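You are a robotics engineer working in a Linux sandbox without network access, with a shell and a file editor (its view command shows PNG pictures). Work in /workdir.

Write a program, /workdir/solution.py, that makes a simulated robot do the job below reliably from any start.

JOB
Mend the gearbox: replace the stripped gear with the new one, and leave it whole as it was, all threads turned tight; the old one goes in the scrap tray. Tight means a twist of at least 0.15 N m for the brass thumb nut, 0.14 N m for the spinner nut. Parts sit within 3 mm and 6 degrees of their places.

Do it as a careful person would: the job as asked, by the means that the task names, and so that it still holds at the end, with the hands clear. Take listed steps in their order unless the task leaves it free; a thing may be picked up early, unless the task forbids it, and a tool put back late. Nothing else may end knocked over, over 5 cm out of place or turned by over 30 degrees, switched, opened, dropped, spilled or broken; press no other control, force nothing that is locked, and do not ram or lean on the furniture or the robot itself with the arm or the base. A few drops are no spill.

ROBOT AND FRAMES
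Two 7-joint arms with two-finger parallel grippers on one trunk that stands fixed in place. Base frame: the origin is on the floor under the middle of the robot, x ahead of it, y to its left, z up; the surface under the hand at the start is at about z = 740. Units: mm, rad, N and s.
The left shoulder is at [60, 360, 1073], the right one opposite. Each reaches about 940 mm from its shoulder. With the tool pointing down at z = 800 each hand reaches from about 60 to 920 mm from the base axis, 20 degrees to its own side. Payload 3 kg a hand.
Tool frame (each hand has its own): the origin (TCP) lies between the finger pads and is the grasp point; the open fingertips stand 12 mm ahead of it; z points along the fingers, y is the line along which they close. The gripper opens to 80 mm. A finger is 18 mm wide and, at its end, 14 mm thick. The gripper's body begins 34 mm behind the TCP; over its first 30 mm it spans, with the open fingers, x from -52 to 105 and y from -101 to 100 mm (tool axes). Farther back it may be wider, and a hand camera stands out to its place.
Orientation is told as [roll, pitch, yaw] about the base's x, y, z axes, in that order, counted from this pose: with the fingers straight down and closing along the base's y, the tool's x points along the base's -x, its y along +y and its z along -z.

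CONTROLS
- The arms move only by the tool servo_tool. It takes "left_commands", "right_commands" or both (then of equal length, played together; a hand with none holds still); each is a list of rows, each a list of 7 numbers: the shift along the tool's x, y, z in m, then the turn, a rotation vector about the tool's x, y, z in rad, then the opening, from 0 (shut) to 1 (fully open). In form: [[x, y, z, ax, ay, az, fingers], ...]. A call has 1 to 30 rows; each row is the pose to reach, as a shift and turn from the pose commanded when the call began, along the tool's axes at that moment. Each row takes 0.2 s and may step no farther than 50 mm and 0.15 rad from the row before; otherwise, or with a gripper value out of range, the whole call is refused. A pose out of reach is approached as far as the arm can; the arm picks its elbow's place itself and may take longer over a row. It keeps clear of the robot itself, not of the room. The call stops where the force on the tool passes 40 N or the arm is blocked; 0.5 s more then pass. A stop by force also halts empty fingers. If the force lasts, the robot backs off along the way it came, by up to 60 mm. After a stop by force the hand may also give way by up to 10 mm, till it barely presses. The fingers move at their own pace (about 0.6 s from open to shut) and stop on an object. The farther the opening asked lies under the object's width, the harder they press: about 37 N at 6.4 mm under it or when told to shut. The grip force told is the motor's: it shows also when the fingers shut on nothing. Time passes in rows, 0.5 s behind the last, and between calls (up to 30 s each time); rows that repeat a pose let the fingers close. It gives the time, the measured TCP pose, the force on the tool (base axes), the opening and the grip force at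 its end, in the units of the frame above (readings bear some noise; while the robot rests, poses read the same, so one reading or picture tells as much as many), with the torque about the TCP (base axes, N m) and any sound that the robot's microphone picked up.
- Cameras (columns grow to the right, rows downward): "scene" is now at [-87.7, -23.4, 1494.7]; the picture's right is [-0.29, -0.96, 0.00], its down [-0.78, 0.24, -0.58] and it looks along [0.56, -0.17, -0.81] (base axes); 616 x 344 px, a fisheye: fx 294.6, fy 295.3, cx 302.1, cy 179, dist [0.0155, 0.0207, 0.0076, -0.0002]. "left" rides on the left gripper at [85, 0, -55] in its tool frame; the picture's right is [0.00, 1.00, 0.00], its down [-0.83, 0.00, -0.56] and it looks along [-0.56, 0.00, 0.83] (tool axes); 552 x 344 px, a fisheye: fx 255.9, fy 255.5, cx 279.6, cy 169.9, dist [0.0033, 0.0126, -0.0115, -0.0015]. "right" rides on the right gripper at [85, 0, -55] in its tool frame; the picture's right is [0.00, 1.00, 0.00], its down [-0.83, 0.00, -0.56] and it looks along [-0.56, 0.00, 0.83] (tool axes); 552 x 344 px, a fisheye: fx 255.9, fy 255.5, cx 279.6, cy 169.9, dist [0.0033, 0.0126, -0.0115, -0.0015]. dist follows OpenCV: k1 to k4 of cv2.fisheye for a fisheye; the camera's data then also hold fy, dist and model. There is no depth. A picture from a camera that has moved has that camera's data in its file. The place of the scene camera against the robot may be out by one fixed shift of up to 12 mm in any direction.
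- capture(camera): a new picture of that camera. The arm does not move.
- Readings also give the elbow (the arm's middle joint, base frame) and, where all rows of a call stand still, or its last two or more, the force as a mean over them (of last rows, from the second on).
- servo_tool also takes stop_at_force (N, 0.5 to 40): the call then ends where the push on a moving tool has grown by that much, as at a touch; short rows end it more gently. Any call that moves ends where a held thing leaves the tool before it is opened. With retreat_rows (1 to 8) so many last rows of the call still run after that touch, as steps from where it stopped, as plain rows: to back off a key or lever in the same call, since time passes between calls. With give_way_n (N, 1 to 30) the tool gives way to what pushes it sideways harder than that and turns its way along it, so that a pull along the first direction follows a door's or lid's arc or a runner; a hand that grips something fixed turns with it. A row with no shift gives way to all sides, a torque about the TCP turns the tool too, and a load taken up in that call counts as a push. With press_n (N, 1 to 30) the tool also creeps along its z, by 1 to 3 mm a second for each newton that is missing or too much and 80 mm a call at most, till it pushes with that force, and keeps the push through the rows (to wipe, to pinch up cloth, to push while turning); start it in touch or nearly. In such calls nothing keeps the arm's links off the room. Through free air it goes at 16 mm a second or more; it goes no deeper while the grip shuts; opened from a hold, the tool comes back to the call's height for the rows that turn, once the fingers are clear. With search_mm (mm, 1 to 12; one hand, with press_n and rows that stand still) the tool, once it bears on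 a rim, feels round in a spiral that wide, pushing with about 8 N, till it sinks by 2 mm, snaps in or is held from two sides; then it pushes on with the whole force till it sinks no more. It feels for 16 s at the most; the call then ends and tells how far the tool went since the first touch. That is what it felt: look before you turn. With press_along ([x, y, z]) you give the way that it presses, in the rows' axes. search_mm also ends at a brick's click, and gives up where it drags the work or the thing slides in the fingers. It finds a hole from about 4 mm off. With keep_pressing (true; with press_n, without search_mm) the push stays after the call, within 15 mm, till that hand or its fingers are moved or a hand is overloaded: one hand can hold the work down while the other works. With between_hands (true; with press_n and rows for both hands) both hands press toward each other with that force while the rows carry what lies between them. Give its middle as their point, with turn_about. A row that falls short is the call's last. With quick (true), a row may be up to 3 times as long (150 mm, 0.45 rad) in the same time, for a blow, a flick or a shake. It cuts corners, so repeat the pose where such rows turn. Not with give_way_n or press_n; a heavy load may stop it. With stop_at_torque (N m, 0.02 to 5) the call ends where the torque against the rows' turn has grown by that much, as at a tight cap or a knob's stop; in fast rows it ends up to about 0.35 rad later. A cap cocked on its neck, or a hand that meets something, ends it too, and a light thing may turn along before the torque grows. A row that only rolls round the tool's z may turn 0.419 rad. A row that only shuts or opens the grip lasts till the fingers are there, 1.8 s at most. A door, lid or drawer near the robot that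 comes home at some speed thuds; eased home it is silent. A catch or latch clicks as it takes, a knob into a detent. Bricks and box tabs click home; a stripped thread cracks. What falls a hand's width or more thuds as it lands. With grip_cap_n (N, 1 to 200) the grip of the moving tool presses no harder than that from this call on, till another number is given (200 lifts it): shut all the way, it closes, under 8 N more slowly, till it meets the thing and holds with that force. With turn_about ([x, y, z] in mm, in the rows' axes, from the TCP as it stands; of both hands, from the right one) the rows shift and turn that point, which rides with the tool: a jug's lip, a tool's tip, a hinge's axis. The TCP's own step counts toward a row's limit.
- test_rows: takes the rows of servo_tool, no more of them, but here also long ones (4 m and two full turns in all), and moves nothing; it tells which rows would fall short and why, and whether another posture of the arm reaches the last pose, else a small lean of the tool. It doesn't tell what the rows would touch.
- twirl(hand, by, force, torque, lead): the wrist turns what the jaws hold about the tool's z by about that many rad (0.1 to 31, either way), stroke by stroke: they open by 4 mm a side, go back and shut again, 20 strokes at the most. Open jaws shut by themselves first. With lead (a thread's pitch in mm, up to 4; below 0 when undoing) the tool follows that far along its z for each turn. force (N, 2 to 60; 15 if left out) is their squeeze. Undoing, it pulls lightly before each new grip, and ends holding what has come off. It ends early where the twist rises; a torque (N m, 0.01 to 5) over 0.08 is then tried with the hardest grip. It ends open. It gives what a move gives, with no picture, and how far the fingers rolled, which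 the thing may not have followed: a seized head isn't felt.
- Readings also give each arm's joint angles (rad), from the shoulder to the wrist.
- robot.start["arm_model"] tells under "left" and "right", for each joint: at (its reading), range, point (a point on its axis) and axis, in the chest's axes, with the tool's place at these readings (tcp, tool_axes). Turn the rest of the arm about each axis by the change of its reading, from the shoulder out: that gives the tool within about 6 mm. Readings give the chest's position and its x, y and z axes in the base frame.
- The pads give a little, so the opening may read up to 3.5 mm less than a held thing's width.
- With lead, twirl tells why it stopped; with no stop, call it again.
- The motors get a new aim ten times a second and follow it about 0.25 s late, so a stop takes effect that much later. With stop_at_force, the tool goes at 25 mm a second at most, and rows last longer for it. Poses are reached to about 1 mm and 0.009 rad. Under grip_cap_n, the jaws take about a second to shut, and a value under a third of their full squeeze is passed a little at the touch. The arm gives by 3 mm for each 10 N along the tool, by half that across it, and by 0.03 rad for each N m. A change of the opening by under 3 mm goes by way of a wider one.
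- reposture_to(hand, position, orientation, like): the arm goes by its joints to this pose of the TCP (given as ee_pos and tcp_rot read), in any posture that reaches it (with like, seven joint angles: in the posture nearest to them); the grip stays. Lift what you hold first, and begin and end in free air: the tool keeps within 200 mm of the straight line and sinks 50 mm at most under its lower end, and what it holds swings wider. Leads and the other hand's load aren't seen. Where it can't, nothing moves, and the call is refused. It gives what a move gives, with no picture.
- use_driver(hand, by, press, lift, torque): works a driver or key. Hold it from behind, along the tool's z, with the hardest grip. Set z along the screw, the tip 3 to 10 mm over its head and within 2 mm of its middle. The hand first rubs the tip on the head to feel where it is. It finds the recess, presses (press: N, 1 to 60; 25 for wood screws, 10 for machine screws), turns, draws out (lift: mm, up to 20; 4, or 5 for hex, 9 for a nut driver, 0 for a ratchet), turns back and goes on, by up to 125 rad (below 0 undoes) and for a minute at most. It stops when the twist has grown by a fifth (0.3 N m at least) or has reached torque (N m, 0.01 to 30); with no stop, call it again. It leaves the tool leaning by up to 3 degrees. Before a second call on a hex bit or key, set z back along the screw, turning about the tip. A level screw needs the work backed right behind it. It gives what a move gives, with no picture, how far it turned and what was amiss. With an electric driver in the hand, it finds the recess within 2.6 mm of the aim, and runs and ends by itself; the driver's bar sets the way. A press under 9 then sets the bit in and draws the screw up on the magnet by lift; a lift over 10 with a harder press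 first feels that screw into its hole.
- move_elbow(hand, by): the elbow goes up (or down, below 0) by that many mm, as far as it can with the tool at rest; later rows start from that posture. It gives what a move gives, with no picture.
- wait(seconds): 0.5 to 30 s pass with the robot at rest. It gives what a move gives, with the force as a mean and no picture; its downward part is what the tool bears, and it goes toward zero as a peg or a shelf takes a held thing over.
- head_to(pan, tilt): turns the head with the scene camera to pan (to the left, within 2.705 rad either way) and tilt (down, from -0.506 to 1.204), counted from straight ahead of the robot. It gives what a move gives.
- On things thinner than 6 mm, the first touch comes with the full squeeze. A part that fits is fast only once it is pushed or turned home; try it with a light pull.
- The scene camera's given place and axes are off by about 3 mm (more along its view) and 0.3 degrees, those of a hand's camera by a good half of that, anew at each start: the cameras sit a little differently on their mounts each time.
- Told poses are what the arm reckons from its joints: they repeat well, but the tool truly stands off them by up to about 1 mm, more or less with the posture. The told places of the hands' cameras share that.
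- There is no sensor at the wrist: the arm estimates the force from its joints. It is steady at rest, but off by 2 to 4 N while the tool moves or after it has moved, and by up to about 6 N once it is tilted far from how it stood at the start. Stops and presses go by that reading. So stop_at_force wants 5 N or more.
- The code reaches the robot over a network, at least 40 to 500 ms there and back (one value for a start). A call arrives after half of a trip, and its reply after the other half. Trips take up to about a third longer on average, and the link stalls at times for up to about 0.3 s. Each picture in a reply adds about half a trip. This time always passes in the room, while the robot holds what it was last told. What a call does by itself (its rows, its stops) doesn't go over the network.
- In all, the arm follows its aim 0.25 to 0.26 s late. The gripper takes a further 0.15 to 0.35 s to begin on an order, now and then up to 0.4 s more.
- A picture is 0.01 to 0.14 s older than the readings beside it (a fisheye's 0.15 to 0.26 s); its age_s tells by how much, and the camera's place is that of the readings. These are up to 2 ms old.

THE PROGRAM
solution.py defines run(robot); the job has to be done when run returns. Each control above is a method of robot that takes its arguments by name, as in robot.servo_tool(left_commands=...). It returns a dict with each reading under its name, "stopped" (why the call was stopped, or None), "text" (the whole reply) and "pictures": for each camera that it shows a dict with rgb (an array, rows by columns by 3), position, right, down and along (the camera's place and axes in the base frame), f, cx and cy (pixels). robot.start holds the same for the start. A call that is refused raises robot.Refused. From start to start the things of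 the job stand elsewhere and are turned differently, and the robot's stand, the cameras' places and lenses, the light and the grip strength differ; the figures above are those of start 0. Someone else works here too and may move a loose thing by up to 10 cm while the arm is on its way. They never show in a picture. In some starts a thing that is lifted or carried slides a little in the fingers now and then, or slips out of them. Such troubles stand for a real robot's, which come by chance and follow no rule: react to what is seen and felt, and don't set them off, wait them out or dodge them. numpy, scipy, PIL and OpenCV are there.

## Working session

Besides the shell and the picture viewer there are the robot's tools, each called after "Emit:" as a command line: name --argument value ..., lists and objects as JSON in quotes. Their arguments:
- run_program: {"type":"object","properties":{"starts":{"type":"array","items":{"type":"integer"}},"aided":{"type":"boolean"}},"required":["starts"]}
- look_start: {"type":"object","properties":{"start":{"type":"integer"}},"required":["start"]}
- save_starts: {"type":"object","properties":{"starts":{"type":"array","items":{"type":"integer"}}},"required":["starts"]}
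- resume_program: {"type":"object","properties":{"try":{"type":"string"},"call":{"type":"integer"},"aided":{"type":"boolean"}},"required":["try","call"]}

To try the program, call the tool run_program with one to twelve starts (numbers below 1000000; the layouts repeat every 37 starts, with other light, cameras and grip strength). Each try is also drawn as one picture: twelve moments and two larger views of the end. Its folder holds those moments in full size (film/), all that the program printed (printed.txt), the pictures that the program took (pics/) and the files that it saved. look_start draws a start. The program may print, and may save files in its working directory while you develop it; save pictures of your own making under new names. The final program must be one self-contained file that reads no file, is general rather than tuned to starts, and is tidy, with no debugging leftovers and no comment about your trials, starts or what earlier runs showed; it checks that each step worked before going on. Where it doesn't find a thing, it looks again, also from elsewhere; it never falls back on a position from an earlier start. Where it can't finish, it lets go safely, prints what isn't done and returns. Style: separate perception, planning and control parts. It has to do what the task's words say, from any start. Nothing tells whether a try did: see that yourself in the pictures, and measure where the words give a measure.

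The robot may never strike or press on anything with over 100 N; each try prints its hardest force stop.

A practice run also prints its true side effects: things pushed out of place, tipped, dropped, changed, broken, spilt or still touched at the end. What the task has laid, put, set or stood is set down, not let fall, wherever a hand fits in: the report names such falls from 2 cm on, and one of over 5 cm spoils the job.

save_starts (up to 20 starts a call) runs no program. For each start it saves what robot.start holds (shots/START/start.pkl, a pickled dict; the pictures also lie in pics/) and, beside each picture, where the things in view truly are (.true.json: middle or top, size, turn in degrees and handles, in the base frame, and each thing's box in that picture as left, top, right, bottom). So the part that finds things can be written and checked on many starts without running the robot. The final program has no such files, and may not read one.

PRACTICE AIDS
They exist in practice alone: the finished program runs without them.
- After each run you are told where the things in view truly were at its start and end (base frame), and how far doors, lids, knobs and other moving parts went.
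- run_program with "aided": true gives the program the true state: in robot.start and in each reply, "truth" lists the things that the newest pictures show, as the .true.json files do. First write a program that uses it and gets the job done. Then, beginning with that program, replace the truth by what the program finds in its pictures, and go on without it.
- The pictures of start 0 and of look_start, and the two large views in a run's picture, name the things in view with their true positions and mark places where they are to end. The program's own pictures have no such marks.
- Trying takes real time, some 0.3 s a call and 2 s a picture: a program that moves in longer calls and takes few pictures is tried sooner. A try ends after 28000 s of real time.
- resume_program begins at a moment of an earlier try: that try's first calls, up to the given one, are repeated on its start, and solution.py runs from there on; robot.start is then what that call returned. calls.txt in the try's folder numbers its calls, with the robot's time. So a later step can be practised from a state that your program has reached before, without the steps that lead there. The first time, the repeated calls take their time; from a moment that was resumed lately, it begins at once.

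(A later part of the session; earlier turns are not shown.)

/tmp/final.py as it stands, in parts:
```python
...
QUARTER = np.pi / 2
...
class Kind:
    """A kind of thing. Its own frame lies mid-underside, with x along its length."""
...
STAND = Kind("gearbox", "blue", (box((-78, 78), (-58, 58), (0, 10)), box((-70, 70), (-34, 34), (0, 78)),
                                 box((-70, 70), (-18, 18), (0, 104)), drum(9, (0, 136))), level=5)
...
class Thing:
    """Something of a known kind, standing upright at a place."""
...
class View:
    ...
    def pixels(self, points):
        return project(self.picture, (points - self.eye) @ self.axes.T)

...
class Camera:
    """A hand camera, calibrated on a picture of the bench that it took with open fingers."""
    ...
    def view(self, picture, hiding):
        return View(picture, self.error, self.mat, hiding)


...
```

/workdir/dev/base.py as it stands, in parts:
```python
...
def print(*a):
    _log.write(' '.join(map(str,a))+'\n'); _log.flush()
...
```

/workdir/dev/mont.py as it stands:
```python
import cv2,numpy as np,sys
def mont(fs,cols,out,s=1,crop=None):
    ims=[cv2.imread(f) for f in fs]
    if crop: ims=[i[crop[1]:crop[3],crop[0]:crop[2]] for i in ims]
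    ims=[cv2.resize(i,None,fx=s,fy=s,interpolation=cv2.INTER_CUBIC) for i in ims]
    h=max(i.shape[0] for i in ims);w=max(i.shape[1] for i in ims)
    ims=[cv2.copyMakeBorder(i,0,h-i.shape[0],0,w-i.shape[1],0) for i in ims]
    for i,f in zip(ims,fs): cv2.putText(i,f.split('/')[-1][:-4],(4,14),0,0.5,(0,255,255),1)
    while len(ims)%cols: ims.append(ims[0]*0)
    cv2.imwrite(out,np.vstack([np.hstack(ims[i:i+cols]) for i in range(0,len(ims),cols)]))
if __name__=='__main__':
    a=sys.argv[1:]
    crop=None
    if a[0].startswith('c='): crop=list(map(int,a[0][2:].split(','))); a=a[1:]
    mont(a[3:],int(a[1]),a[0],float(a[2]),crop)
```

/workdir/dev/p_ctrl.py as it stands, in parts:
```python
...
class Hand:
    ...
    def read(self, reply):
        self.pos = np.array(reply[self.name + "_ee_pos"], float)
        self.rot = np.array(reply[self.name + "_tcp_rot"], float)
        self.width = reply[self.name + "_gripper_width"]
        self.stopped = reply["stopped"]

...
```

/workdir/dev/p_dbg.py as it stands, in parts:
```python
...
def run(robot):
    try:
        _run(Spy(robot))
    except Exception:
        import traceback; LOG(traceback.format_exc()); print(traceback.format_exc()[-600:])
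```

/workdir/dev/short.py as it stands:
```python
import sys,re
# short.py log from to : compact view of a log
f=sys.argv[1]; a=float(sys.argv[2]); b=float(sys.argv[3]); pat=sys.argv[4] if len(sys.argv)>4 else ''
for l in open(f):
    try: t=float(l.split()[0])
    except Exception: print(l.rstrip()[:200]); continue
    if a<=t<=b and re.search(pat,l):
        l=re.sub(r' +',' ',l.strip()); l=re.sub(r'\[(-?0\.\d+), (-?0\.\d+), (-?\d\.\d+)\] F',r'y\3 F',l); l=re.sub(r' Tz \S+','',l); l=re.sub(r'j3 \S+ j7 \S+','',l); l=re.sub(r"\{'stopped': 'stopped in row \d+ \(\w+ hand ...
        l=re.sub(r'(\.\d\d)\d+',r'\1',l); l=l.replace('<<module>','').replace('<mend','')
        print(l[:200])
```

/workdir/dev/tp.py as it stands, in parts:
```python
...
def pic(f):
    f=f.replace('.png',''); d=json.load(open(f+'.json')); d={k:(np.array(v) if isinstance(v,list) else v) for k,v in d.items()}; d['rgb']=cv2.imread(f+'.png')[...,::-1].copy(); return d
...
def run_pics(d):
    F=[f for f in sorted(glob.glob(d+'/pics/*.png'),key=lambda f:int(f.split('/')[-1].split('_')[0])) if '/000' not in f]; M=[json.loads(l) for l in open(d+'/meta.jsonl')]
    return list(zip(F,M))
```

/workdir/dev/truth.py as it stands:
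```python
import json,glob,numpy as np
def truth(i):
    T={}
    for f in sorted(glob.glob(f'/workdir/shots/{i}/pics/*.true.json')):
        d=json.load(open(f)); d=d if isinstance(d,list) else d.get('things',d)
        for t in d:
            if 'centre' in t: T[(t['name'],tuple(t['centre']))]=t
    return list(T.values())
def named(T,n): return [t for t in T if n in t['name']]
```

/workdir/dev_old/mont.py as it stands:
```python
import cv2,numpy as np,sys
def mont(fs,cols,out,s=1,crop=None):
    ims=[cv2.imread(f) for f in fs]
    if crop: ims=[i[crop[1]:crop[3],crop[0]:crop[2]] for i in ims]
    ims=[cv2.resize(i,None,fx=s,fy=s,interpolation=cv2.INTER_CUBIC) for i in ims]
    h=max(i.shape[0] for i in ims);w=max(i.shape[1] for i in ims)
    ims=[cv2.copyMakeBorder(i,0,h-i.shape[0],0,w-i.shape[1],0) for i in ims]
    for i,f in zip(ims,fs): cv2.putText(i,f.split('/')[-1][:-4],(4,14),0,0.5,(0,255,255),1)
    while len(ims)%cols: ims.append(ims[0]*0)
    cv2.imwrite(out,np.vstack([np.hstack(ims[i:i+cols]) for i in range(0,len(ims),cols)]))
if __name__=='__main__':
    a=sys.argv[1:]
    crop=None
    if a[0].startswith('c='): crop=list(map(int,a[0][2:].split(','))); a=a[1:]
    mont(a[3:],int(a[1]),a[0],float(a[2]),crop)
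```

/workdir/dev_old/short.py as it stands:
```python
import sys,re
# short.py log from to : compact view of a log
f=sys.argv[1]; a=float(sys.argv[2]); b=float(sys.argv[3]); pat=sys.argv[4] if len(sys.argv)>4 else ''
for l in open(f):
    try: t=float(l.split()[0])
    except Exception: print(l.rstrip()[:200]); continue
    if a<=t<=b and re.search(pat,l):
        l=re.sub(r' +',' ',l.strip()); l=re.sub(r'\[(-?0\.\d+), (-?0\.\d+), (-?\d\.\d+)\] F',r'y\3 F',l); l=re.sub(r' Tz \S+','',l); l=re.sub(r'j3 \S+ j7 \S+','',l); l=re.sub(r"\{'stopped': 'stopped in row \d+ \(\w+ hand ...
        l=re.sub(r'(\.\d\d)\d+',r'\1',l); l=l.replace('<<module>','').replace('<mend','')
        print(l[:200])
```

```bash
cd /workdir; grep -h "stopped" runs/015_start*/log.txt | grep -v "force on the tool changed" | grep -v twirl | cut -c1-330 | sed 's/  */ /g' | head -30; python3 dev/short.py runs/015_start40/log.txt 365 440 | cut -c1-200 | tail -36
```

```text
 696.6 #305 fly<rise<travel l [677.7 305.6 794.4] [-0.002, 0.005, -2.356] F [-0.1, -0.4, 2.1] Tz -0.02 w 0.0 g32 j3 0.5 j7 -1.9 {nut [ 0.3 1.4 -38.4] y-26 t0} {'stopped': 'stopped in row 3 (left hand): the held thing left the tool; the commanded pose is now the ', 'stopped in row 3 (left hand)': 'the held thing left the too
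 253.7 #91 fly<travel<put_away l [696.5 480. 928.3] [0.0, -0.002, 0.456] F [-0.8, 0.8, -1.1] Tz 0.19 w 0.0 g29 j3 -0.2 j7 0.2 {'stopped': 'stopped in row 9 (left hand): the held thing left the tool; the commanded pose is now the ', 'heard': 'thud', 'stopped in row 9 (left hand)': 'the held thing left the tool; the commanded p
 394.6 #165 feel_down<set_down<take l [615. 75. 816.] [0.0, 0.001, -0.473] F [-0.7, -0.7, 3.6] Tz 0.03 w 0.0 g30 j3 -0.1 j7 -0.1 {'stopped': 'stopped in row 4 (left hand): the held thing left the tool; the commanded pose is now the ', 'stopped in row 4 (left hand)': 'the held thing left the tool; the commanded pose is now the
 423.6 #184 fly<rise<travel r [615.4 72.7 806.4] [0.0, -0.004, 0.667] F [0.4, 1.4, 1.0] Tz -0.12 w 0.0 g30 j3 0.2 j7 0.1 {stripped [ -1.4 2.3 -43.4] y-85 t0} {'stopped': 'stopped in row 2 (right hand): the held thing left the tool; the commanded pose is now the', 'stopped in row 2 (right hand)': 'the held thing left the too
372.4 #152 release<set_down<put_away l [744.3 426.3 767.9] y1.58 F [1.6, -0.6, 1.2] w 50.0 g0 
373.7 #153 fly<rise<set_down l [743.9 426.9 812.7] y1.58 F [0.1, -0.5, 1.3] w 50.0 g0 
375.7 #154 fly<rise<travel l [743.8 426.3 927.9] y1.58 F [0.5, -1.0, -0.2] w 50.0 g0 
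379.4 #155 fly<travel<close_on l [749.6 100.6 928.1] y-0.36 F [0.5, -0.7, 1.6] w 30.0 g0 
380.6 #156 fly<travel<close_on l [749. 99.1 882.7] y-0.36 F [-1.4, -1.7, 0.7] w 30.0 g0 
382.9 #157 feel_down<close_on<detach l [748.7 99.6 848.6] y-0.35 F [-1.7, -0.4, 2.8] w 30.0 g0 
383.9 #158 feel_down<close_on<detach l [749.3 99.4 846.2] y-0.35 F [-0.8, -1.4, 2.9] w 30.0 g0 
385.2 #159 grip<close_on<detach l [749.2 99.5 846. ] y-0.35 F [-0.2, -0.2, 2.1] w 14.4 g39  {stripped [ 0.8 -0.5 -15. ] y-90 t0}
388.7 #160 detach<take<scrap l [748.8 99.4 919.6] y-0.35 F [-0.2, -1.2, -1.2] w 14.4 g39  {stripped [ 1.2 0.6 -14.6] y-90 t0}
389.6 #161 fly<rise<travel l [748.9 99.5 928. ] y-0.35 F [-0.1, -1.9, -1.4] w 14.4 g39  {stripped [ 1.1 0.5 -15. ] y-90 t0}
391.2 #162 fly<travel<free_place l [614.6 74.6 928.5] y-0.47 F [-0.9, -1.9, -0.4] w 14.4 g39  {stripped [ 0.4 -0.6 -14.5] y-96 t0}
391.2 #163 capture left look<free_place<take<scrap
393.3 #164 fly<travel<set_down l [614.6 74.9 823.2] y-0.47 F [-0.3, -0.6, 1.9] w 14.8 g0 
394.6 #165 feel_down<set_down<take l [615. 75. 816.] y-0.47 F [-0.7, -0.7, 3.6] w 0.0 g30  STOP the held thing left the tool; 
396.3 #166 check_load<feel_down<set_down l [614.9 75.1 816.2] y-0.47 F [-0.3, -2.1, 2.9] w 0.0 g30 
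397.8 #167 fly<rise<travel l [614.6 74.8 928.4] y-0.47 F [-0.8, 0.1, -0.4] w 0.0 g30 
399.5 #168 fly<travel<locate l [615.1 74.4 928.5] y-0.47 F [0.6, 0.2, 0.9] w 80.0 g0 
399.5 #169 capture left look<locate<is_scrapped<scrap
401.7 #170 fly<travel<locate l [709.9 -89. 927.5] y-0.6 F [-0.4, 0.0, 0.9] w 80.0 g0 
401.7 #171 capture left look<locate<is_scrapped<scrap
404.4 #172 fly<travel<locate l [613. 75.4 927.5] y-0.48 F [1.1, -2.5, 1.2] w 80.0 g0 
404.4 #173 capture left look<locate<take<scrap
408.0 #174 fly<travel<use l [ 470.1 479.6 1129.4] y0.0 F [-1.0, -1.1, -0.2] w 80.0 g0 
412.1 #175 fly<travel<pick_up r [629.5 86.4 927. ] y0.66 F [-1.4, -0.1, 0.2] w 80.0 g0 
413.3 #176 fly<travel<pick_up r [629.1 87.3 876.9] y0.66 F [1.2, -0.1, 0.6] w 80.0 g0 
413.3 #177 capture right look<pick_up<take<scrap
415.3 #178 fly<pick_up<take r [614.9 72.4 877.3] y0.66 F [0.1, 0.3, -0.3] w 30.0 g0 
416.5 #179 fly<pick_up<take r [615.1 72.7 820.1] y0.65 F [0.4, 0.2, -0.4] w 30.0 g0 
419.0 #180 feel_down<pick_up<take r [615.4 72.8 781.4] y0.66 F [1.0, -0.9, -0.3] w 30.0 g0 
420.1 #181 feel_down<pick_up<take r [615.4 72.6 778.4] y0.66 F [1.5, -0.4, -0.8] w 30.0 g0 
421.4 #182 grip<pick_up<take r [615.4 72.6 778.3] y0.66 F [1.5, -0.6, -0.6] w 15.6 g39  {stripped [ 0.6 1.4 -15.3] y-94 t0}
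422.6 #183 fly<rise<pick_up r [614.9 72.8 802.8] y0.66 F [-0.3, -1.3, -0.8] w 0.0 g30  {stripped [ -0.9 2.2 -39.8] y-85 t0}
423.6 #184 fly<rise<travel r [615.4 72.7 806.4] y0.66 F [0.4, 1.4, 1.0] w 0.0 g30  {stripped [ -1.4 2.3 -43.4] y-85 t0} STOP the held thing left the tool; 
424.8 #185 withdraw<_run_code r [614.6 72.5 803.9] y0.66 F [1.2, 1.4, -0.1] w 14.0 g0 
426.5 #186 fly<rise<travel r [614.7 72.8 926.1] y0.66 F [1.9, 0.4, 0.3] w 14.0 g0 
431.3 #187 fly<travel<withdraw r [ 472.5 -479.1 1127.5] y0.00 F [1.3, 1.1, 0.1] w 14.0 g0 
```

```bash
cd /workdir; cat > dev/caps.py <<'E'
import sys,json,glob,subprocess
# caps.py run t0 t1 cols scale : montage of the pictures taken between two times
d=sys.argv[1]; a,b=map(float,sys.argv[2:4])
F=[f for f in sorted(glob.glob(d+'/pics/*.png'),key=lambda f:int(f.split('/')[-1].split('_')[0])) if '/000' not in f]; M=[json.loads(l) for l in open(d+'/meta.jsonl')]
S=[(f,m) for f,m in zip(F,M) if a<=m['time']<=b]
for f,m in S: print(f.split('/')[-1],m['time'],[(t['name'][-9:],t['centre'],t.get('tilt')) for t in m.get('truth',[]) if 'centre' in t and len(sys.argv)>6 and sys.argv[6] in t['name']])
subprocess.run(['python3','/workdir/dev/mont.py','/workdir/v/a.png',sys.argv[4],sys.argv[5]]+[f for f,m in S])
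E
python3 dev/caps.py runs/015_start23 255 400 3 1.1 thumb
```

```text
121_left.png 257.2 [('thumb nut', [759.0, 343.0, 747.0], 0), ('thumb nut', [800.0, 144.0, 837.0], 0)]
124_left.png 259.6 [('thumb nut', [759.0, 343.0, 747.0], 0), ('thumb nut', [800.0, 144.0, 837.0], 0)]
126_left.png 263.4 [('thumb nut', [759.0, 343.0, 747.0], 0), ('thumb nut', [800.0, 144.0, 837.0], 0)]
128_left.png 266.1 [('thumb nut', [759.0, 343.0, 747.0], 0), ('thumb nut', [800.0, 144.0, 837.0], 0)]
170_left.png 371.6 [('thumb nut', [759.0, 343.0, 747.0], 0), ('thumb nut', [867.0, 243.0, 747.0], 180)]
172_left.png 374.0 [('thumb nut', [759.0, 343.0, 747.0], 0), ('thumb nut', [867.0, 243.0, 747.0], 180)]
174_left.png 378.0 [('thumb nut', [759.0, 343.0, 747.0], 0), ('thumb nut', [867.0, 243.0, 747.0], 180)]
177_left.png 380.2 [('thumb nut', [759.0, 343.0, 747.0], 0), ('thumb nut', [867.0, 243.0, 747.0], 180)]
179_left.png 382.9 [('thumb nut', [759.0, 343.0, 747.0], 0), ('thumb nut', [867.0, 243.0, 747.0], 180)]
181_left.png 385.7 [('thumb nut', [759.0, 343.0, 747.0], 0), ('thumb nut', [867.0, 243.0, 747.0], 180)]
183_left.png 389.3 [('thumb nut', [759.0, 343.0, 747.0], 0), ('thumb nut', [867.0, 243.0, 747.0], 180)]
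```

View /workdir/v/a.png

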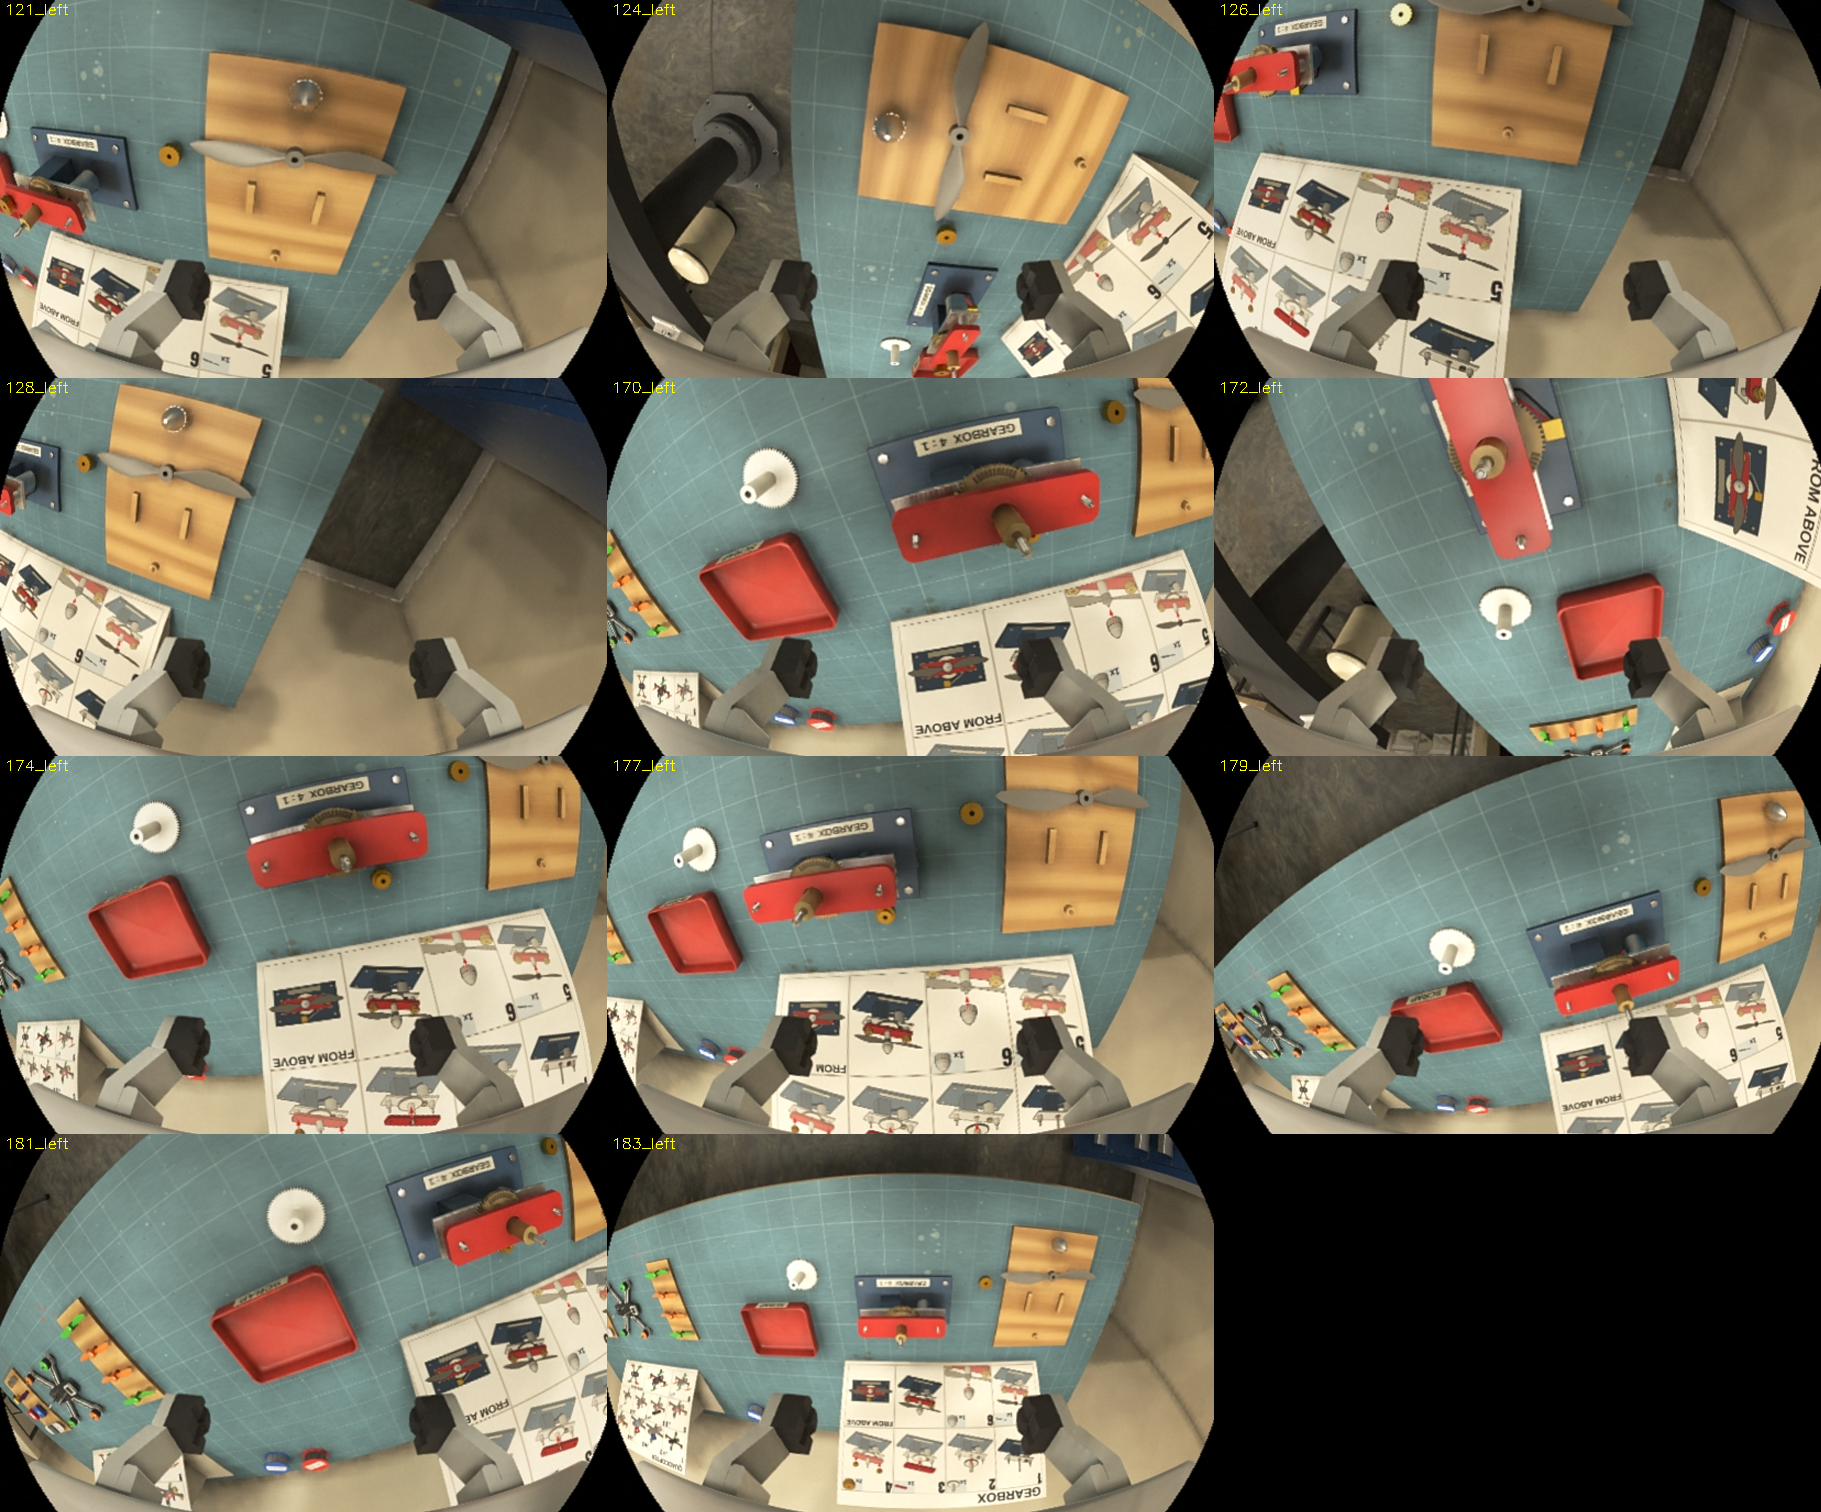

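```bash
cd /workdir; grep -n "start_thread\|slipped\|check_load" runs/015_start41/log.txt | head -3 | cut -c1-100; python3 dev/short.py runs/015_start41/log.txt 0 1000 | grep -B12 -A14 -m1 'w 0.0 ' | cut -c1-170; echo; python3 dev/short.py runs/015_start13/log.txt 688 700 | cut -c1-170
```

```text
293:  654.7 #293 fly<travel<start_thread l [750.1 255.3 928.3] [0.0, 0.005, 1.346] F [-2.2, 1.7, 1.3
294:  656.2 #294 fly<travel<start_thread l [749.3 255.  869.3] [0.003, -0.004, 1.353] F [-2.6, -0.4,
295:  657.4 #295 start_thread<attach<fit l [749.5 255.2 869.3] [0.005, -0.004, 1.353] F [-2.1, -1.2,
195.0 #76 unscrew<detach<strip l [749.7 255.6 846.8] y1.35 F [-1.5, -1.5, -7.3] w 21.8 g37  {nut [ 0.3 0.4 -7.8] y-138 t0}
200.2 #77 grip<unscrew<detach l [749.2 255.4 846.5] y3.13 F [0.4, -0.6, -0.1] w 21.6 g37  {nut [ 0.8 0.6 -7.5] y-138 t0}
203.4 #78 unscrew<detach<strip l [749.8 255.8 847.1] y1.35 F [4.3, -0.4, -8.0] w 21.6 g37  {nut [ 0.2 0.2 -7.1] y121 t0}
208.5 #79 grip<unscrew<detach l [749. 255.3 847.8] y3.13 F [-1.2, -2.1, 0.6] w 22.0 g37  {nut [ 1. 0.7 -7.8] y121 t0}
211.7 #80 unscrew<detach<strip l [749.8 256. 848.3] y1.35 F [3.6, -0.2, -5.3] w 22.0 g37  {nut [ 0.2 0. -8.3] y20 t0}
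216.9 #81 grip<unscrew<detach l [749.3 255.4 847.7] y3.13 F [-2.6, 1.4, -0.2] w 21.6 g37  {nut [ 0.7 0.6 -7.7] y20 t0}
220.1 #82 unscrew<detach<strip l [749.6 255.4 848.2] y1.35 F [3.8, -2.2, -7.9] w 21.6 g37  {nut [ 0.4 0.6 -7.2] y-85 t0}
225.4 #83 grip<unscrew<detach l [749.1 255.5 848. ] y3.12 F [-1.1, -1.0, -1.7] w 21.8 g37  {nut [ 0.9 0.5 -7. ] y-84 t0}
228.6 #84 unscrew<detach<strip l [749.7 256. 848.6] y1.35 F [3.9, -0.3, -6.6] w 21.8 g37  {nut [ 0.3 0. -6.6] y175 t0}
233.6 #85 grip<unscrew<detach l [749.2 255.5 849.2] y3.13 F [-2.3, -0.1, -0.5] w 21.8 g37  {nut [ 0.8 0.5 -7.2] y175 t0}
236.9 #86 unscrew<detach<strip l [749.4 255.4 852.5] y1.35 F [-2.7, 0.8, 0.1] w 21.8 g37  {nut [-0.4 -0.4 -7.5] y73 t0}
238.3 #87 fly<rise<unscrew l [749. 255.9 868.6] y1.34 F [-0.9, 1.7, 1.8] w 21.8 g37  {nut [ 0. 0.1 -7.6] y73 t0}
239.7 #88 fly<rise<travel l [749.1 256.2 927.6] y1.34 F [-2.7, 0.1, -1.0] w 0.0 g29 
242.1 #89 fly<travel<close_on l [749.9 255.8 928.7] y-1.58 F [-3.5, 0.1, -0.8] w 37.0 g0 
243.5 #90 fly<travel<close_on l [749. 255.5 872.5] y-1.57 F [-1.3, 1.5, -0.5] w 37.0 g0 
245.5 #91 feel_down<close_on<unscrew l [749.1 255.5 847.9] y-1.57 F [-1.6, 0.9, 1.7] w 37.0 g0 
246.8 #92 feel_down<close_on<unscrew l [749.1 255.5 845.5] y-1.57 F [-0.7, 1.7, -0.8] w 37.0 g0 
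248.2 #93 grip<close_on<unscrew l [749.6 255.3 845.4] y-1.57 F [1.1, 1.0, -0.2] w 4.4 g37 
249.6 #94 grip<close_on<unscrew l [749.6 255.3 845.4] y-1.57 F [1.3, 1.1, -0.4] w 4.4 g37 
251.0 #95 release<grip<close_on l [749.4 255.3 845.2] y-1.57 F [-1.1, 0.2, -0.7] w 37.6 g0 
252.5 #96 fly<rise<travel l [749. 255.5 927.1] y-1.57 F [-1.6, 1.5, -0.6] w 37.6 g0 
254.4 #97 fly<travel<locate l [749.9 255.1 927.9] y-0.13 F [-1.7, 1.6, -0.4] w 80.0 g0 
254.4 #98 capture left look<locate<strip
256.8 #99 fly<travel<locate l [749.4 255.8 928.4] y-1.73 F [-0.9, 0.7, -1.2] w 80.0 g0 
256.8 #100 capture left look<locate<strip
260.8 #101 fly<travel<locate l [839.2 262. 978.2] y-0.11 F [-2.4, 0.6, -0.4] w 80.0 g0 
260.8 #102 capture left look<locate<strip

688.7 #300 feel_down<pick_up<take l [678.1 306.9 767.4] y-0.78 F [-0.3, 0.9, 1.5] w 37.4 g0 
689.8 #301 feel_down<pick_up<take l [678. 307.1 764. ] y-0.78 F [-0.3, 1.2, 1.4] w 37.4 g0 
691.1 #302 grip<pick_up<take l [678. 307.1 763.9] y-0.78 F [-0.7, 0.8, 1.2] w 21.8 g41  {nut [ 0. -1.1 -7.9] y-38 t0}
694.1 #303 grip<pick_up<take l [677.9 307.1 764.4] y-2.35 F [-0.5, -0.7, 0.7] w 21.8 g40  {nut [ 0.1 -0.1 -8.4] y-38 t0}
695.4 #304 fly<rise<pick_up l [677.9 307.5 788.7] y-2.35 F [-1.3, 1.1, 0.3] w 22.9 g0 
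696.6 #305 fly<rise<travel l [677.7 305.6 794.4] y-2.35 F [-0.1, -0.4, 2.1] w 0.0 g32  {nut [ 0.3 1.4 -38.4] y-26 t0} STOP the held thing left the tool; 
698.3 #306 check_load<fly<rise l [677.5 305.8 792.1] y-2.35 F [0.1, 0.4, 2.1] w 0.0 g32  {nut [ 0.5 1.2 -36.1] y-26 t0}Traceback (most recent call last):
  File "/workdir/dev/short.py", line 10, in <module>
    print(l[:200])
    ~~~~~^^^^^^^^^
BrokenPipeError: [Errno 32] Broken pipe
```

```bash
cd /workdir; python3 - <<'E'
import json,numpy as np
# when did loose things change place without being held?
for s in (2,43,17,12,1,10,26,13,8):
    M=[json.loads(l) for l in open(f'runs/015_start{s}/meta.jsonl')]
    print('start',s)
    for name in ('new gear','scrap tray','drive parts board','stripped gear'):
        last=None; o=[]
        for m in M:
            for t in m.get('truth',[]):
                if t['name']==name and 'centre' in t:
                    c=np.array(t['centre'])
                    if last is None or np.linalg.norm(c-last)>4: o.append('%.0f:%s'%(m['time'],c.astype(int).tolist()))
                    last=c
        print('  ',name,' '.join(o))
E
python3 dev/short.py runs/015_start2/log.txt 0 1000 | grep -B8 -A6 -m1 'release<grip' | cut -c1-170
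```

```text
start 2
   new gear 2:[646, 245, 763] 432:[661, 190, 763] 456:[632, 150, 913] 469:[631, 149, 763] 513:[750, 300, 831]
   scrap tray 14:[810, 45, 754]
   drive parts board 14:[730, 565, 752]
   stripped gear 2:[750, 300, 831] 394:[795, 53, 914] 408:[798, 70, 767]
start 43
   new gear 2:[600, -20, 763] 476:[573, -91, 763] 535:[750, 150, 831]
   scrap tray 4:[734, -67, 754]
   drive parts board 2:[730, 415, 752]
   stripped gear 2:[750, 150, 831] 435:[733, -67, 913] 451:[734, -54, 767]
start 17
   new gear 1:[644, 32, 763] 572:[801, 200, 831]
   scrap tray 11:[860, -55, 754]
   drive parts board 11:[780, 465, 752]
   stripped gear 1:[800, 200, 831] 369:[646, 121, 913] 381:[646, 120, 763] 407:[804, -81, 915] 409:[726, -88, 914] 428:[725, -88, 763] 464:[756, -25, 763] 493:[808, -74, 914] 522:[846, -83, 767]
start 12
   new gear 2:[683, -158, 763] 540:[691, -60, 913] 564:[691, -60, 763] 613:[800, 100, 831]
   scrap tray 13:[860, -155, 754]
   drive parts board 2:[780, 365, 752]
   stripped gear 2:[800, 100, 831] 426:[675, 75, 913] 441:[675, 74, 763] 471:[835, -164, 914] 502:[850, -155, 767]
start 1
   new gear 2:[672, 103, 763] 499:[601, 165, 912] 512:[601, 165, 763] 557:[750, 250, 831]
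   scrap tray 2:[810, -5, 754]
   drive parts board 13:[730, 515, 752]
   stripped gear 2:[750, 250, 831] 402:[615, 255, 913] 415:[614, 256, 763] 435:[776, 9, 913] 472:[798, -6, 767]
start 10
   new gear 2:[764, -35, 763] 427:[675, -14, 913] 446:[676, -14, 763] 490:[751, 250, 831]
   scrap tray 2:[629, 121, 754]
   drive parts board 13:[730, 515, 752]
   stripped gear 2:[750, 250, 831] 388:[630, 120, 913] 402:[627, 121, 767]
start 26
   new gear 2:[686, 57, 763] 540:[645, -30, 913] 555:[646, -30, 763] 605:[800, 149, 831]
   scrap tray 13:[860, -105, 754]
   drive parts board 13:[780, 415, 752]
   stripped gear 2:[800, 150, 831] 432:[705, -45, 914] 446:[705, -45, 763] 476:[820, -117, 915] 510:[851, -130, 767]
start 13
   new gear 1:[653, 17, 763] 499:[800, 100, 831]
   scrap tray 1:[704, -190, 754]
   drive parts board 1:[780, 365, 752]
   stripped gear 1:[800, 100, 831] 396:[644, 119, 914] 409:[644, 120, 763] 432:[705, -191, 914] 446:[704, -192, 767]
start 8
   new gear 1:[858, 82, 763]
   scrap tray 1:[715, -86, 754]
   drive parts board 1:[730, 415, 752]
   stripped gear 1:[750, 150, 831] 379:[715, -88, 913] 393:[713, -87, 767]
416.6 #179 fly<travel<pick_up l [664.3 244.5 877.7] y-0.01 F [0.0, 2.0, 0.9] w 80.2 g0 
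416.6 #180 capture left look<pick_up<take<fit
418.4 #181 fly<pick_up<take l [644.6 245.1 877.7] y-0.02 F [0.9, 1.4, 1.3] w 30.4 g0 
420.4 #182 fly<pick_up<take l [644.6 244.8 820. ] y-0.02 F [-0.5, 1.0, -0.5] w 30.4 g0 
423.6 #183 feel_down<pick_up<take l [644.3 244.8 780.9] y-0.02 F [0.8, 1.2, 0.3] w 30.4 g0 
424.7 #184 feel_down<pick_up<take l [644.5 244.8 778.3] y-0.02 F [-0.4, 1.0, 1.2] w 30.4 g0 
425.9 #185 grip<pick_up<take l [644.5 244.8 778.4] y-0.02 F [0.2, 1.3, 0.8] w 0.0 g22 
427.2 #186 grip<pick_up<take l [644.5 244.8 778.4] y-0.02 F [0.2, 1.1, 1.1] w 0.0 g22 
428.4 #187 release<grip<pick_up l [644.5 244.8 778.4] y-0.02 F [0.1, 1.1, 1.0] w 30.0 g0 
430.1 #188 fly<rise<travel l [644.2 244.9 927.9] y-0.02 F [0.4, 0.9, -0.3] w 30.0 g0 
431.7 #189 fly<travel<locate l [644.4 244.5 927.8] y-0.19 F [0.0, 1.0, 1.1] w 80.2 g0 
431.7 #190 capture left look<locate<take<fit
437.9 #191 fly<travel<pick_up l [639.3 192.3 927.3] y3.03 F [1.4, 1.1, -0.3] w 80.2 g0 
439.1 #192 fly<travel<pick_up l [640.4 192.7 877.7] y3.04 F [0.0, 0.6, 1.3] w 80.2 g0 
439.1 #193 capture left look<pick_up<take<fitTraceback (most recent call last):
  File "/workdir/dev/short.py", line 10, in <module>
    print(l[:200])
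    ~~~~~^^^^^^^^^
BrokenPipeError: [Errno 32] Broken pipe
```

```bash
cd /workdir; python3 - <<'E'
import json,glob,numpy as np
exec(open('/workdir/dev/tp.py').read())
for s in (2,1,26,12,43):
    for f,m in run_pics(f'runs/015_start{s}'):
        if 385<m['time']<600: print(s,f.split('/')[-1],m['time'],m[m['camera']+'_ee_pos'],m[m['camera']+'_tcp_rot'][2],m[m['camera']+'_gripper_width'])
E
```

```text
2 199_left.png 393.7 [794.6, 53.9, 929.1] -0.387 15.6
2 210_left.png 407.7 [798.3, 70.4, 927.7] -0.372 80.2
2 212_left.png 409.2 [791.9, 53.0, 928.1] -0.394 80.2
2 214_left.png 412.8 [646.0, 244.1, 927.0] -0.197 80.2
2 217_left.png 416.6 [664.3, 244.5, 877.7] -0.014 80.2
2 228_left.png 431.7 [644.4, 244.5, 927.8] -0.192 80.2
2 231_left.png 439.1 [640.4, 192.7, 877.7] 3.042 80.2
2 241_left.png 455.8 [629.8, 150.2, 928.9] -0.358 15.6
2 251_left.png 468.9 [630.0, 149.0, 927.8] -0.356 80.2
2 254_left.png 471.6 [648.7, 142.8, 878.6] -0.347 80.2
2 279_left.png 512.6 [745.4, 588.3, 928.5] -1.575 80.2
2 282_left.png 520.0 [746.2, 610.5, 868.0] 1.581 80.2
2 305_left.png 562.3 [625.2, 625.5, 928.5] 0.442 80.2
2 309_left.png 566.7 [641.3, 614.2, 864.2] -0.607 80.2
1 199_left.png 401.6 [615.2, 255.0, 927.9] -0.192 15.5
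1 208_left.png 414.9 [614.8, 255.5, 927.9] -0.192 79.9
1 222_left.png 434.9 [771.9, 10.6, 928.6] -0.455 15.5
1 240_right.png 472.1 [773.4, -20.3, 928.1] 0.447 79.9
1 242_right.png 473.6 [776.2, -22.8, 928.3] 0.438 79.9
1 245_left.png 481.5 [667.6, 98.9, 927.6] -0.402 79.9
1 248_left.png 485.2 [690.6, 102.8, 878.1] 0.12 79.9
1 258_left.png 498.9 [599.9, 164.9, 927.5] -0.349 15.5
1 267_left.png 511.7 [600.9, 165.2, 928.0] -0.345 79.9
1 270_left.png 516.0 [614.5, 177.0, 878.2] 0.696 79.9
1 295_left.png 557.4 [743.6, 536.6, 928.1] -1.578 79.9
1 298_left.png 564.9 [743.2, 559.6, 868.5] 1.564 79.9
26 181_left.png 392.6 [798.5, 399.6, 927.7] -1.578 35.1
26 200_left.png 431.5 [705.1, -44.7, 928.7] -0.56 14.9
26 210_left.png 446.3 [704.6, -44.9, 928.1] -0.56 79.9
26 225_right.png 476.3 [816.8, -117.5, 928.6] 0.312 15.4
26 241_right.png 509.5 [823.8, -137.9, 927.7] 0.286 79.9
26 244_right.png 511.8 [817.6, -118.1, 927.6] 0.309 79.9
26 247_left.png 521.1 [686.2, 55.4, 927.1] -0.454 79.9
26 250_left.png 525.0 [704.5, 54.4, 878.4] -0.101 79.9
26 260_left.png 540.2 [645.1, -29.4, 928.4] -0.583 15.1
26 269_left.png 555.3 [645.5, -30.1, 927.9] -0.591 79.9
26 272_left.png 558.6 [661.2, -41.6, 878.1] -0.59 79.9
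12 180_left.png 393.9 [800.8, 348.7, 928.2] -1.569 35.0
12 200_left.png 426.4 [674.5, 75.6, 928.0] -0.439 14.6
12 209_left.png 440.7 [674.8, 75.0, 927.5] -0.44 80.1
12 224_right.png 470.7 [832.7, -163.3, 929.4] 0.25 14.8
12 241_right.png 502.5 [830.0, -160.3, 928.3] 0.253 80.1
12 243_right.png 504.5 [825.0, -165.4, 927.8] 0.253 80.1
12 246_left.png 514.4 [668.3, -144.4, 928.9] -0.689 80.1
12 250_right.png 525.4 [700.8, -151.3, 878.1] 0.312 80.1
12 260_right.png 539.8 [689.7, -60.4, 928.4] 0.447 15.4
12 272_left.png 563.8 [690.7, -60.1, 929.7] -0.587 80.1
12 275_left.png 567.6 [710.0, -62.7, 877.6] -0.237 80.1
43 180_left.png 401.3 [745.8, 398.2, 927.7] -1.573 35.1
43 200_left.png 434.7 [732.9, -66.3, 928.5] -0.566 14.6
43 210_left.png 451.2 [733.7, -52.8, 927.4] -0.55 79.9
43 212_left.png 453.2 [732.9, -66.0, 929.2] -0.562 79.9
43 214_left.png 457.0 [599.3, -19.3, 927.1] -0.614 79.9
43 218_left.png 460.4 [615.0, -31.6, 877.9] -0.614 79.9
43 227_left.png 475.9 [598.9, -19.1, 928.3] -0.614 79.9
43 230_left.png 480.4 [585.6, -103.1, 878.1] -0.726 79.9
43 260_left.png 534.9 [744.9, 436.5, 927.8] -1.58 79.9
43 264_left.png 543.3 [744.0, 458.0, 867.9] 1.552 79.9
43 287_left.png 591.5 [625.0, 476.1, 929.5] 0.201 79.9
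43 290_left.png 596.4 [641.6, 465.7, 864.4] -0.497 79.9
```

```bash
cd /workdir; cat > /tmp/t6.py <<'E'
exec(open('/workdir/dev/tp.py').read())
S=[(2,'214',(750,300)),(2,'217',(750,300)),(2,'231',(750,300)),(2,'210',(750,300)),(1,'248',(750,250)),(1,'208',(750,250))]
MODEL=eval(sys.argv[1]) if len(sys.argv)>1 else ()
ims=[]
for s,n,c in S:
    d=f'runs/015_start{s}'; p0=pic(run_pics(d)[0][0]); cam=Camera(p0,80)
    p=pic(f'{d}/pics/{n}_left'); v=cam.view(p,[]); K=4
    t=Thing(Kind('x','blue',MODEL or STAND.pieces,5),np.array([*c,740.]),-QUARTER)
    P=v.pixels(np.vstack(Thing(STAND,t.pos,t.yaw).pieces)); m=P.mean(0); x0,y0=int(np.clip(m[0]-110,0,552-220)),int(np.clip(m[1]-90,0,344-180))
    K=2.7; a=cv2.resize(p['rgb'][y0:y0+180,x0:x0+220,::-1],None,fx=K,fy=K,interpolation=cv2.INTER_CUBIC); a=np.clip(255*(a/255)**0.7,0,255).astype(np.uint8)
    if MODEL:
        for q in t.pieces:
            h=cv2.convexHull(((v.pixels(q)-(x0,y0)+0.5)*K-0.5).astype(np.float32)); cv2.polylines(a,[np.round(h*16).astype(np.int32)],True,(0,255,0),1,cv2.LINE_AA,4)
    ims.append(a)
cv2.imwrite('v/a.png',np.vstack([np.hstack(ims[:3]),np.hstack(ims[3:])]))
E
python3 /tmp/t6.py
```

```text
(no output)
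```

View /workdir/v/a.png

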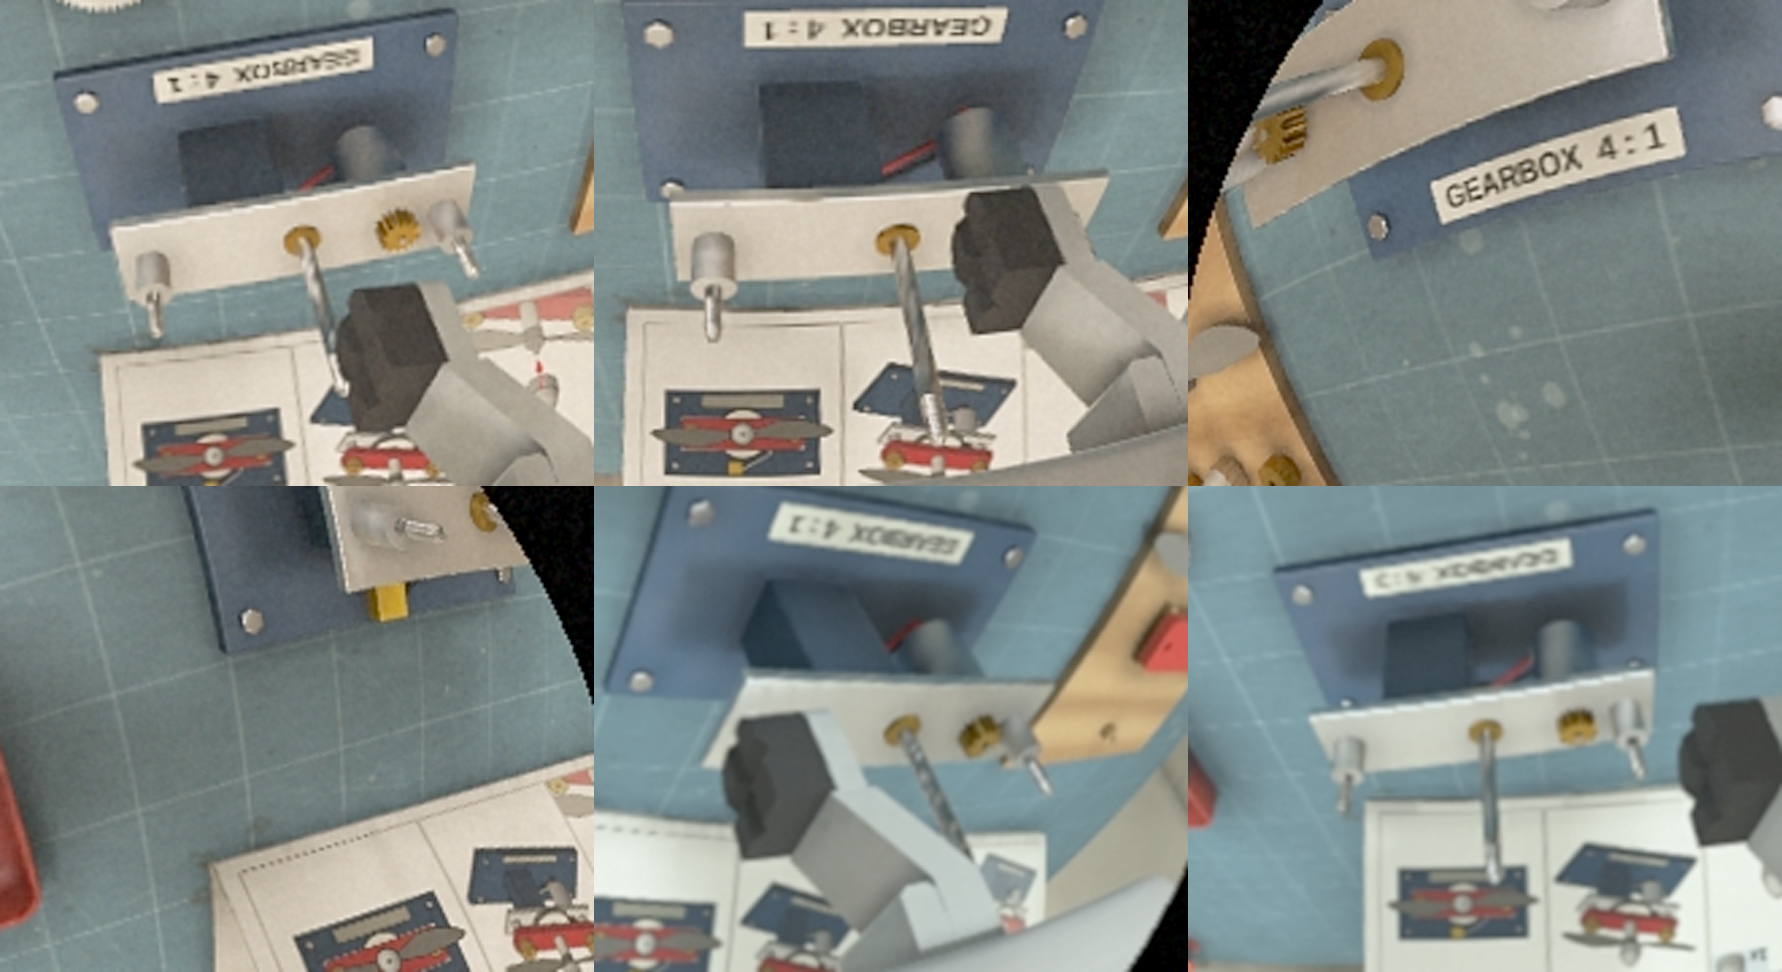

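```bash
cd /workdir; python3 /tmp/t6.py "(box((-75,75),(-55,55),(0,10)), box((-68,68),(-22,22),(63,67)), drum(7,(67,82),(56,0)),drum(7,(67,82),(-56,0)),drum(2.5,(82,97),(56,0)),drum(2.5,(82,97),(-56,0)),drum(3,(67,136)),drum(8,(67,77),(-35,0)),box((10,40),(-16,16),(10,63)),drum(11,(25,63),(-35,0)))"
```

```text
(no output)
```

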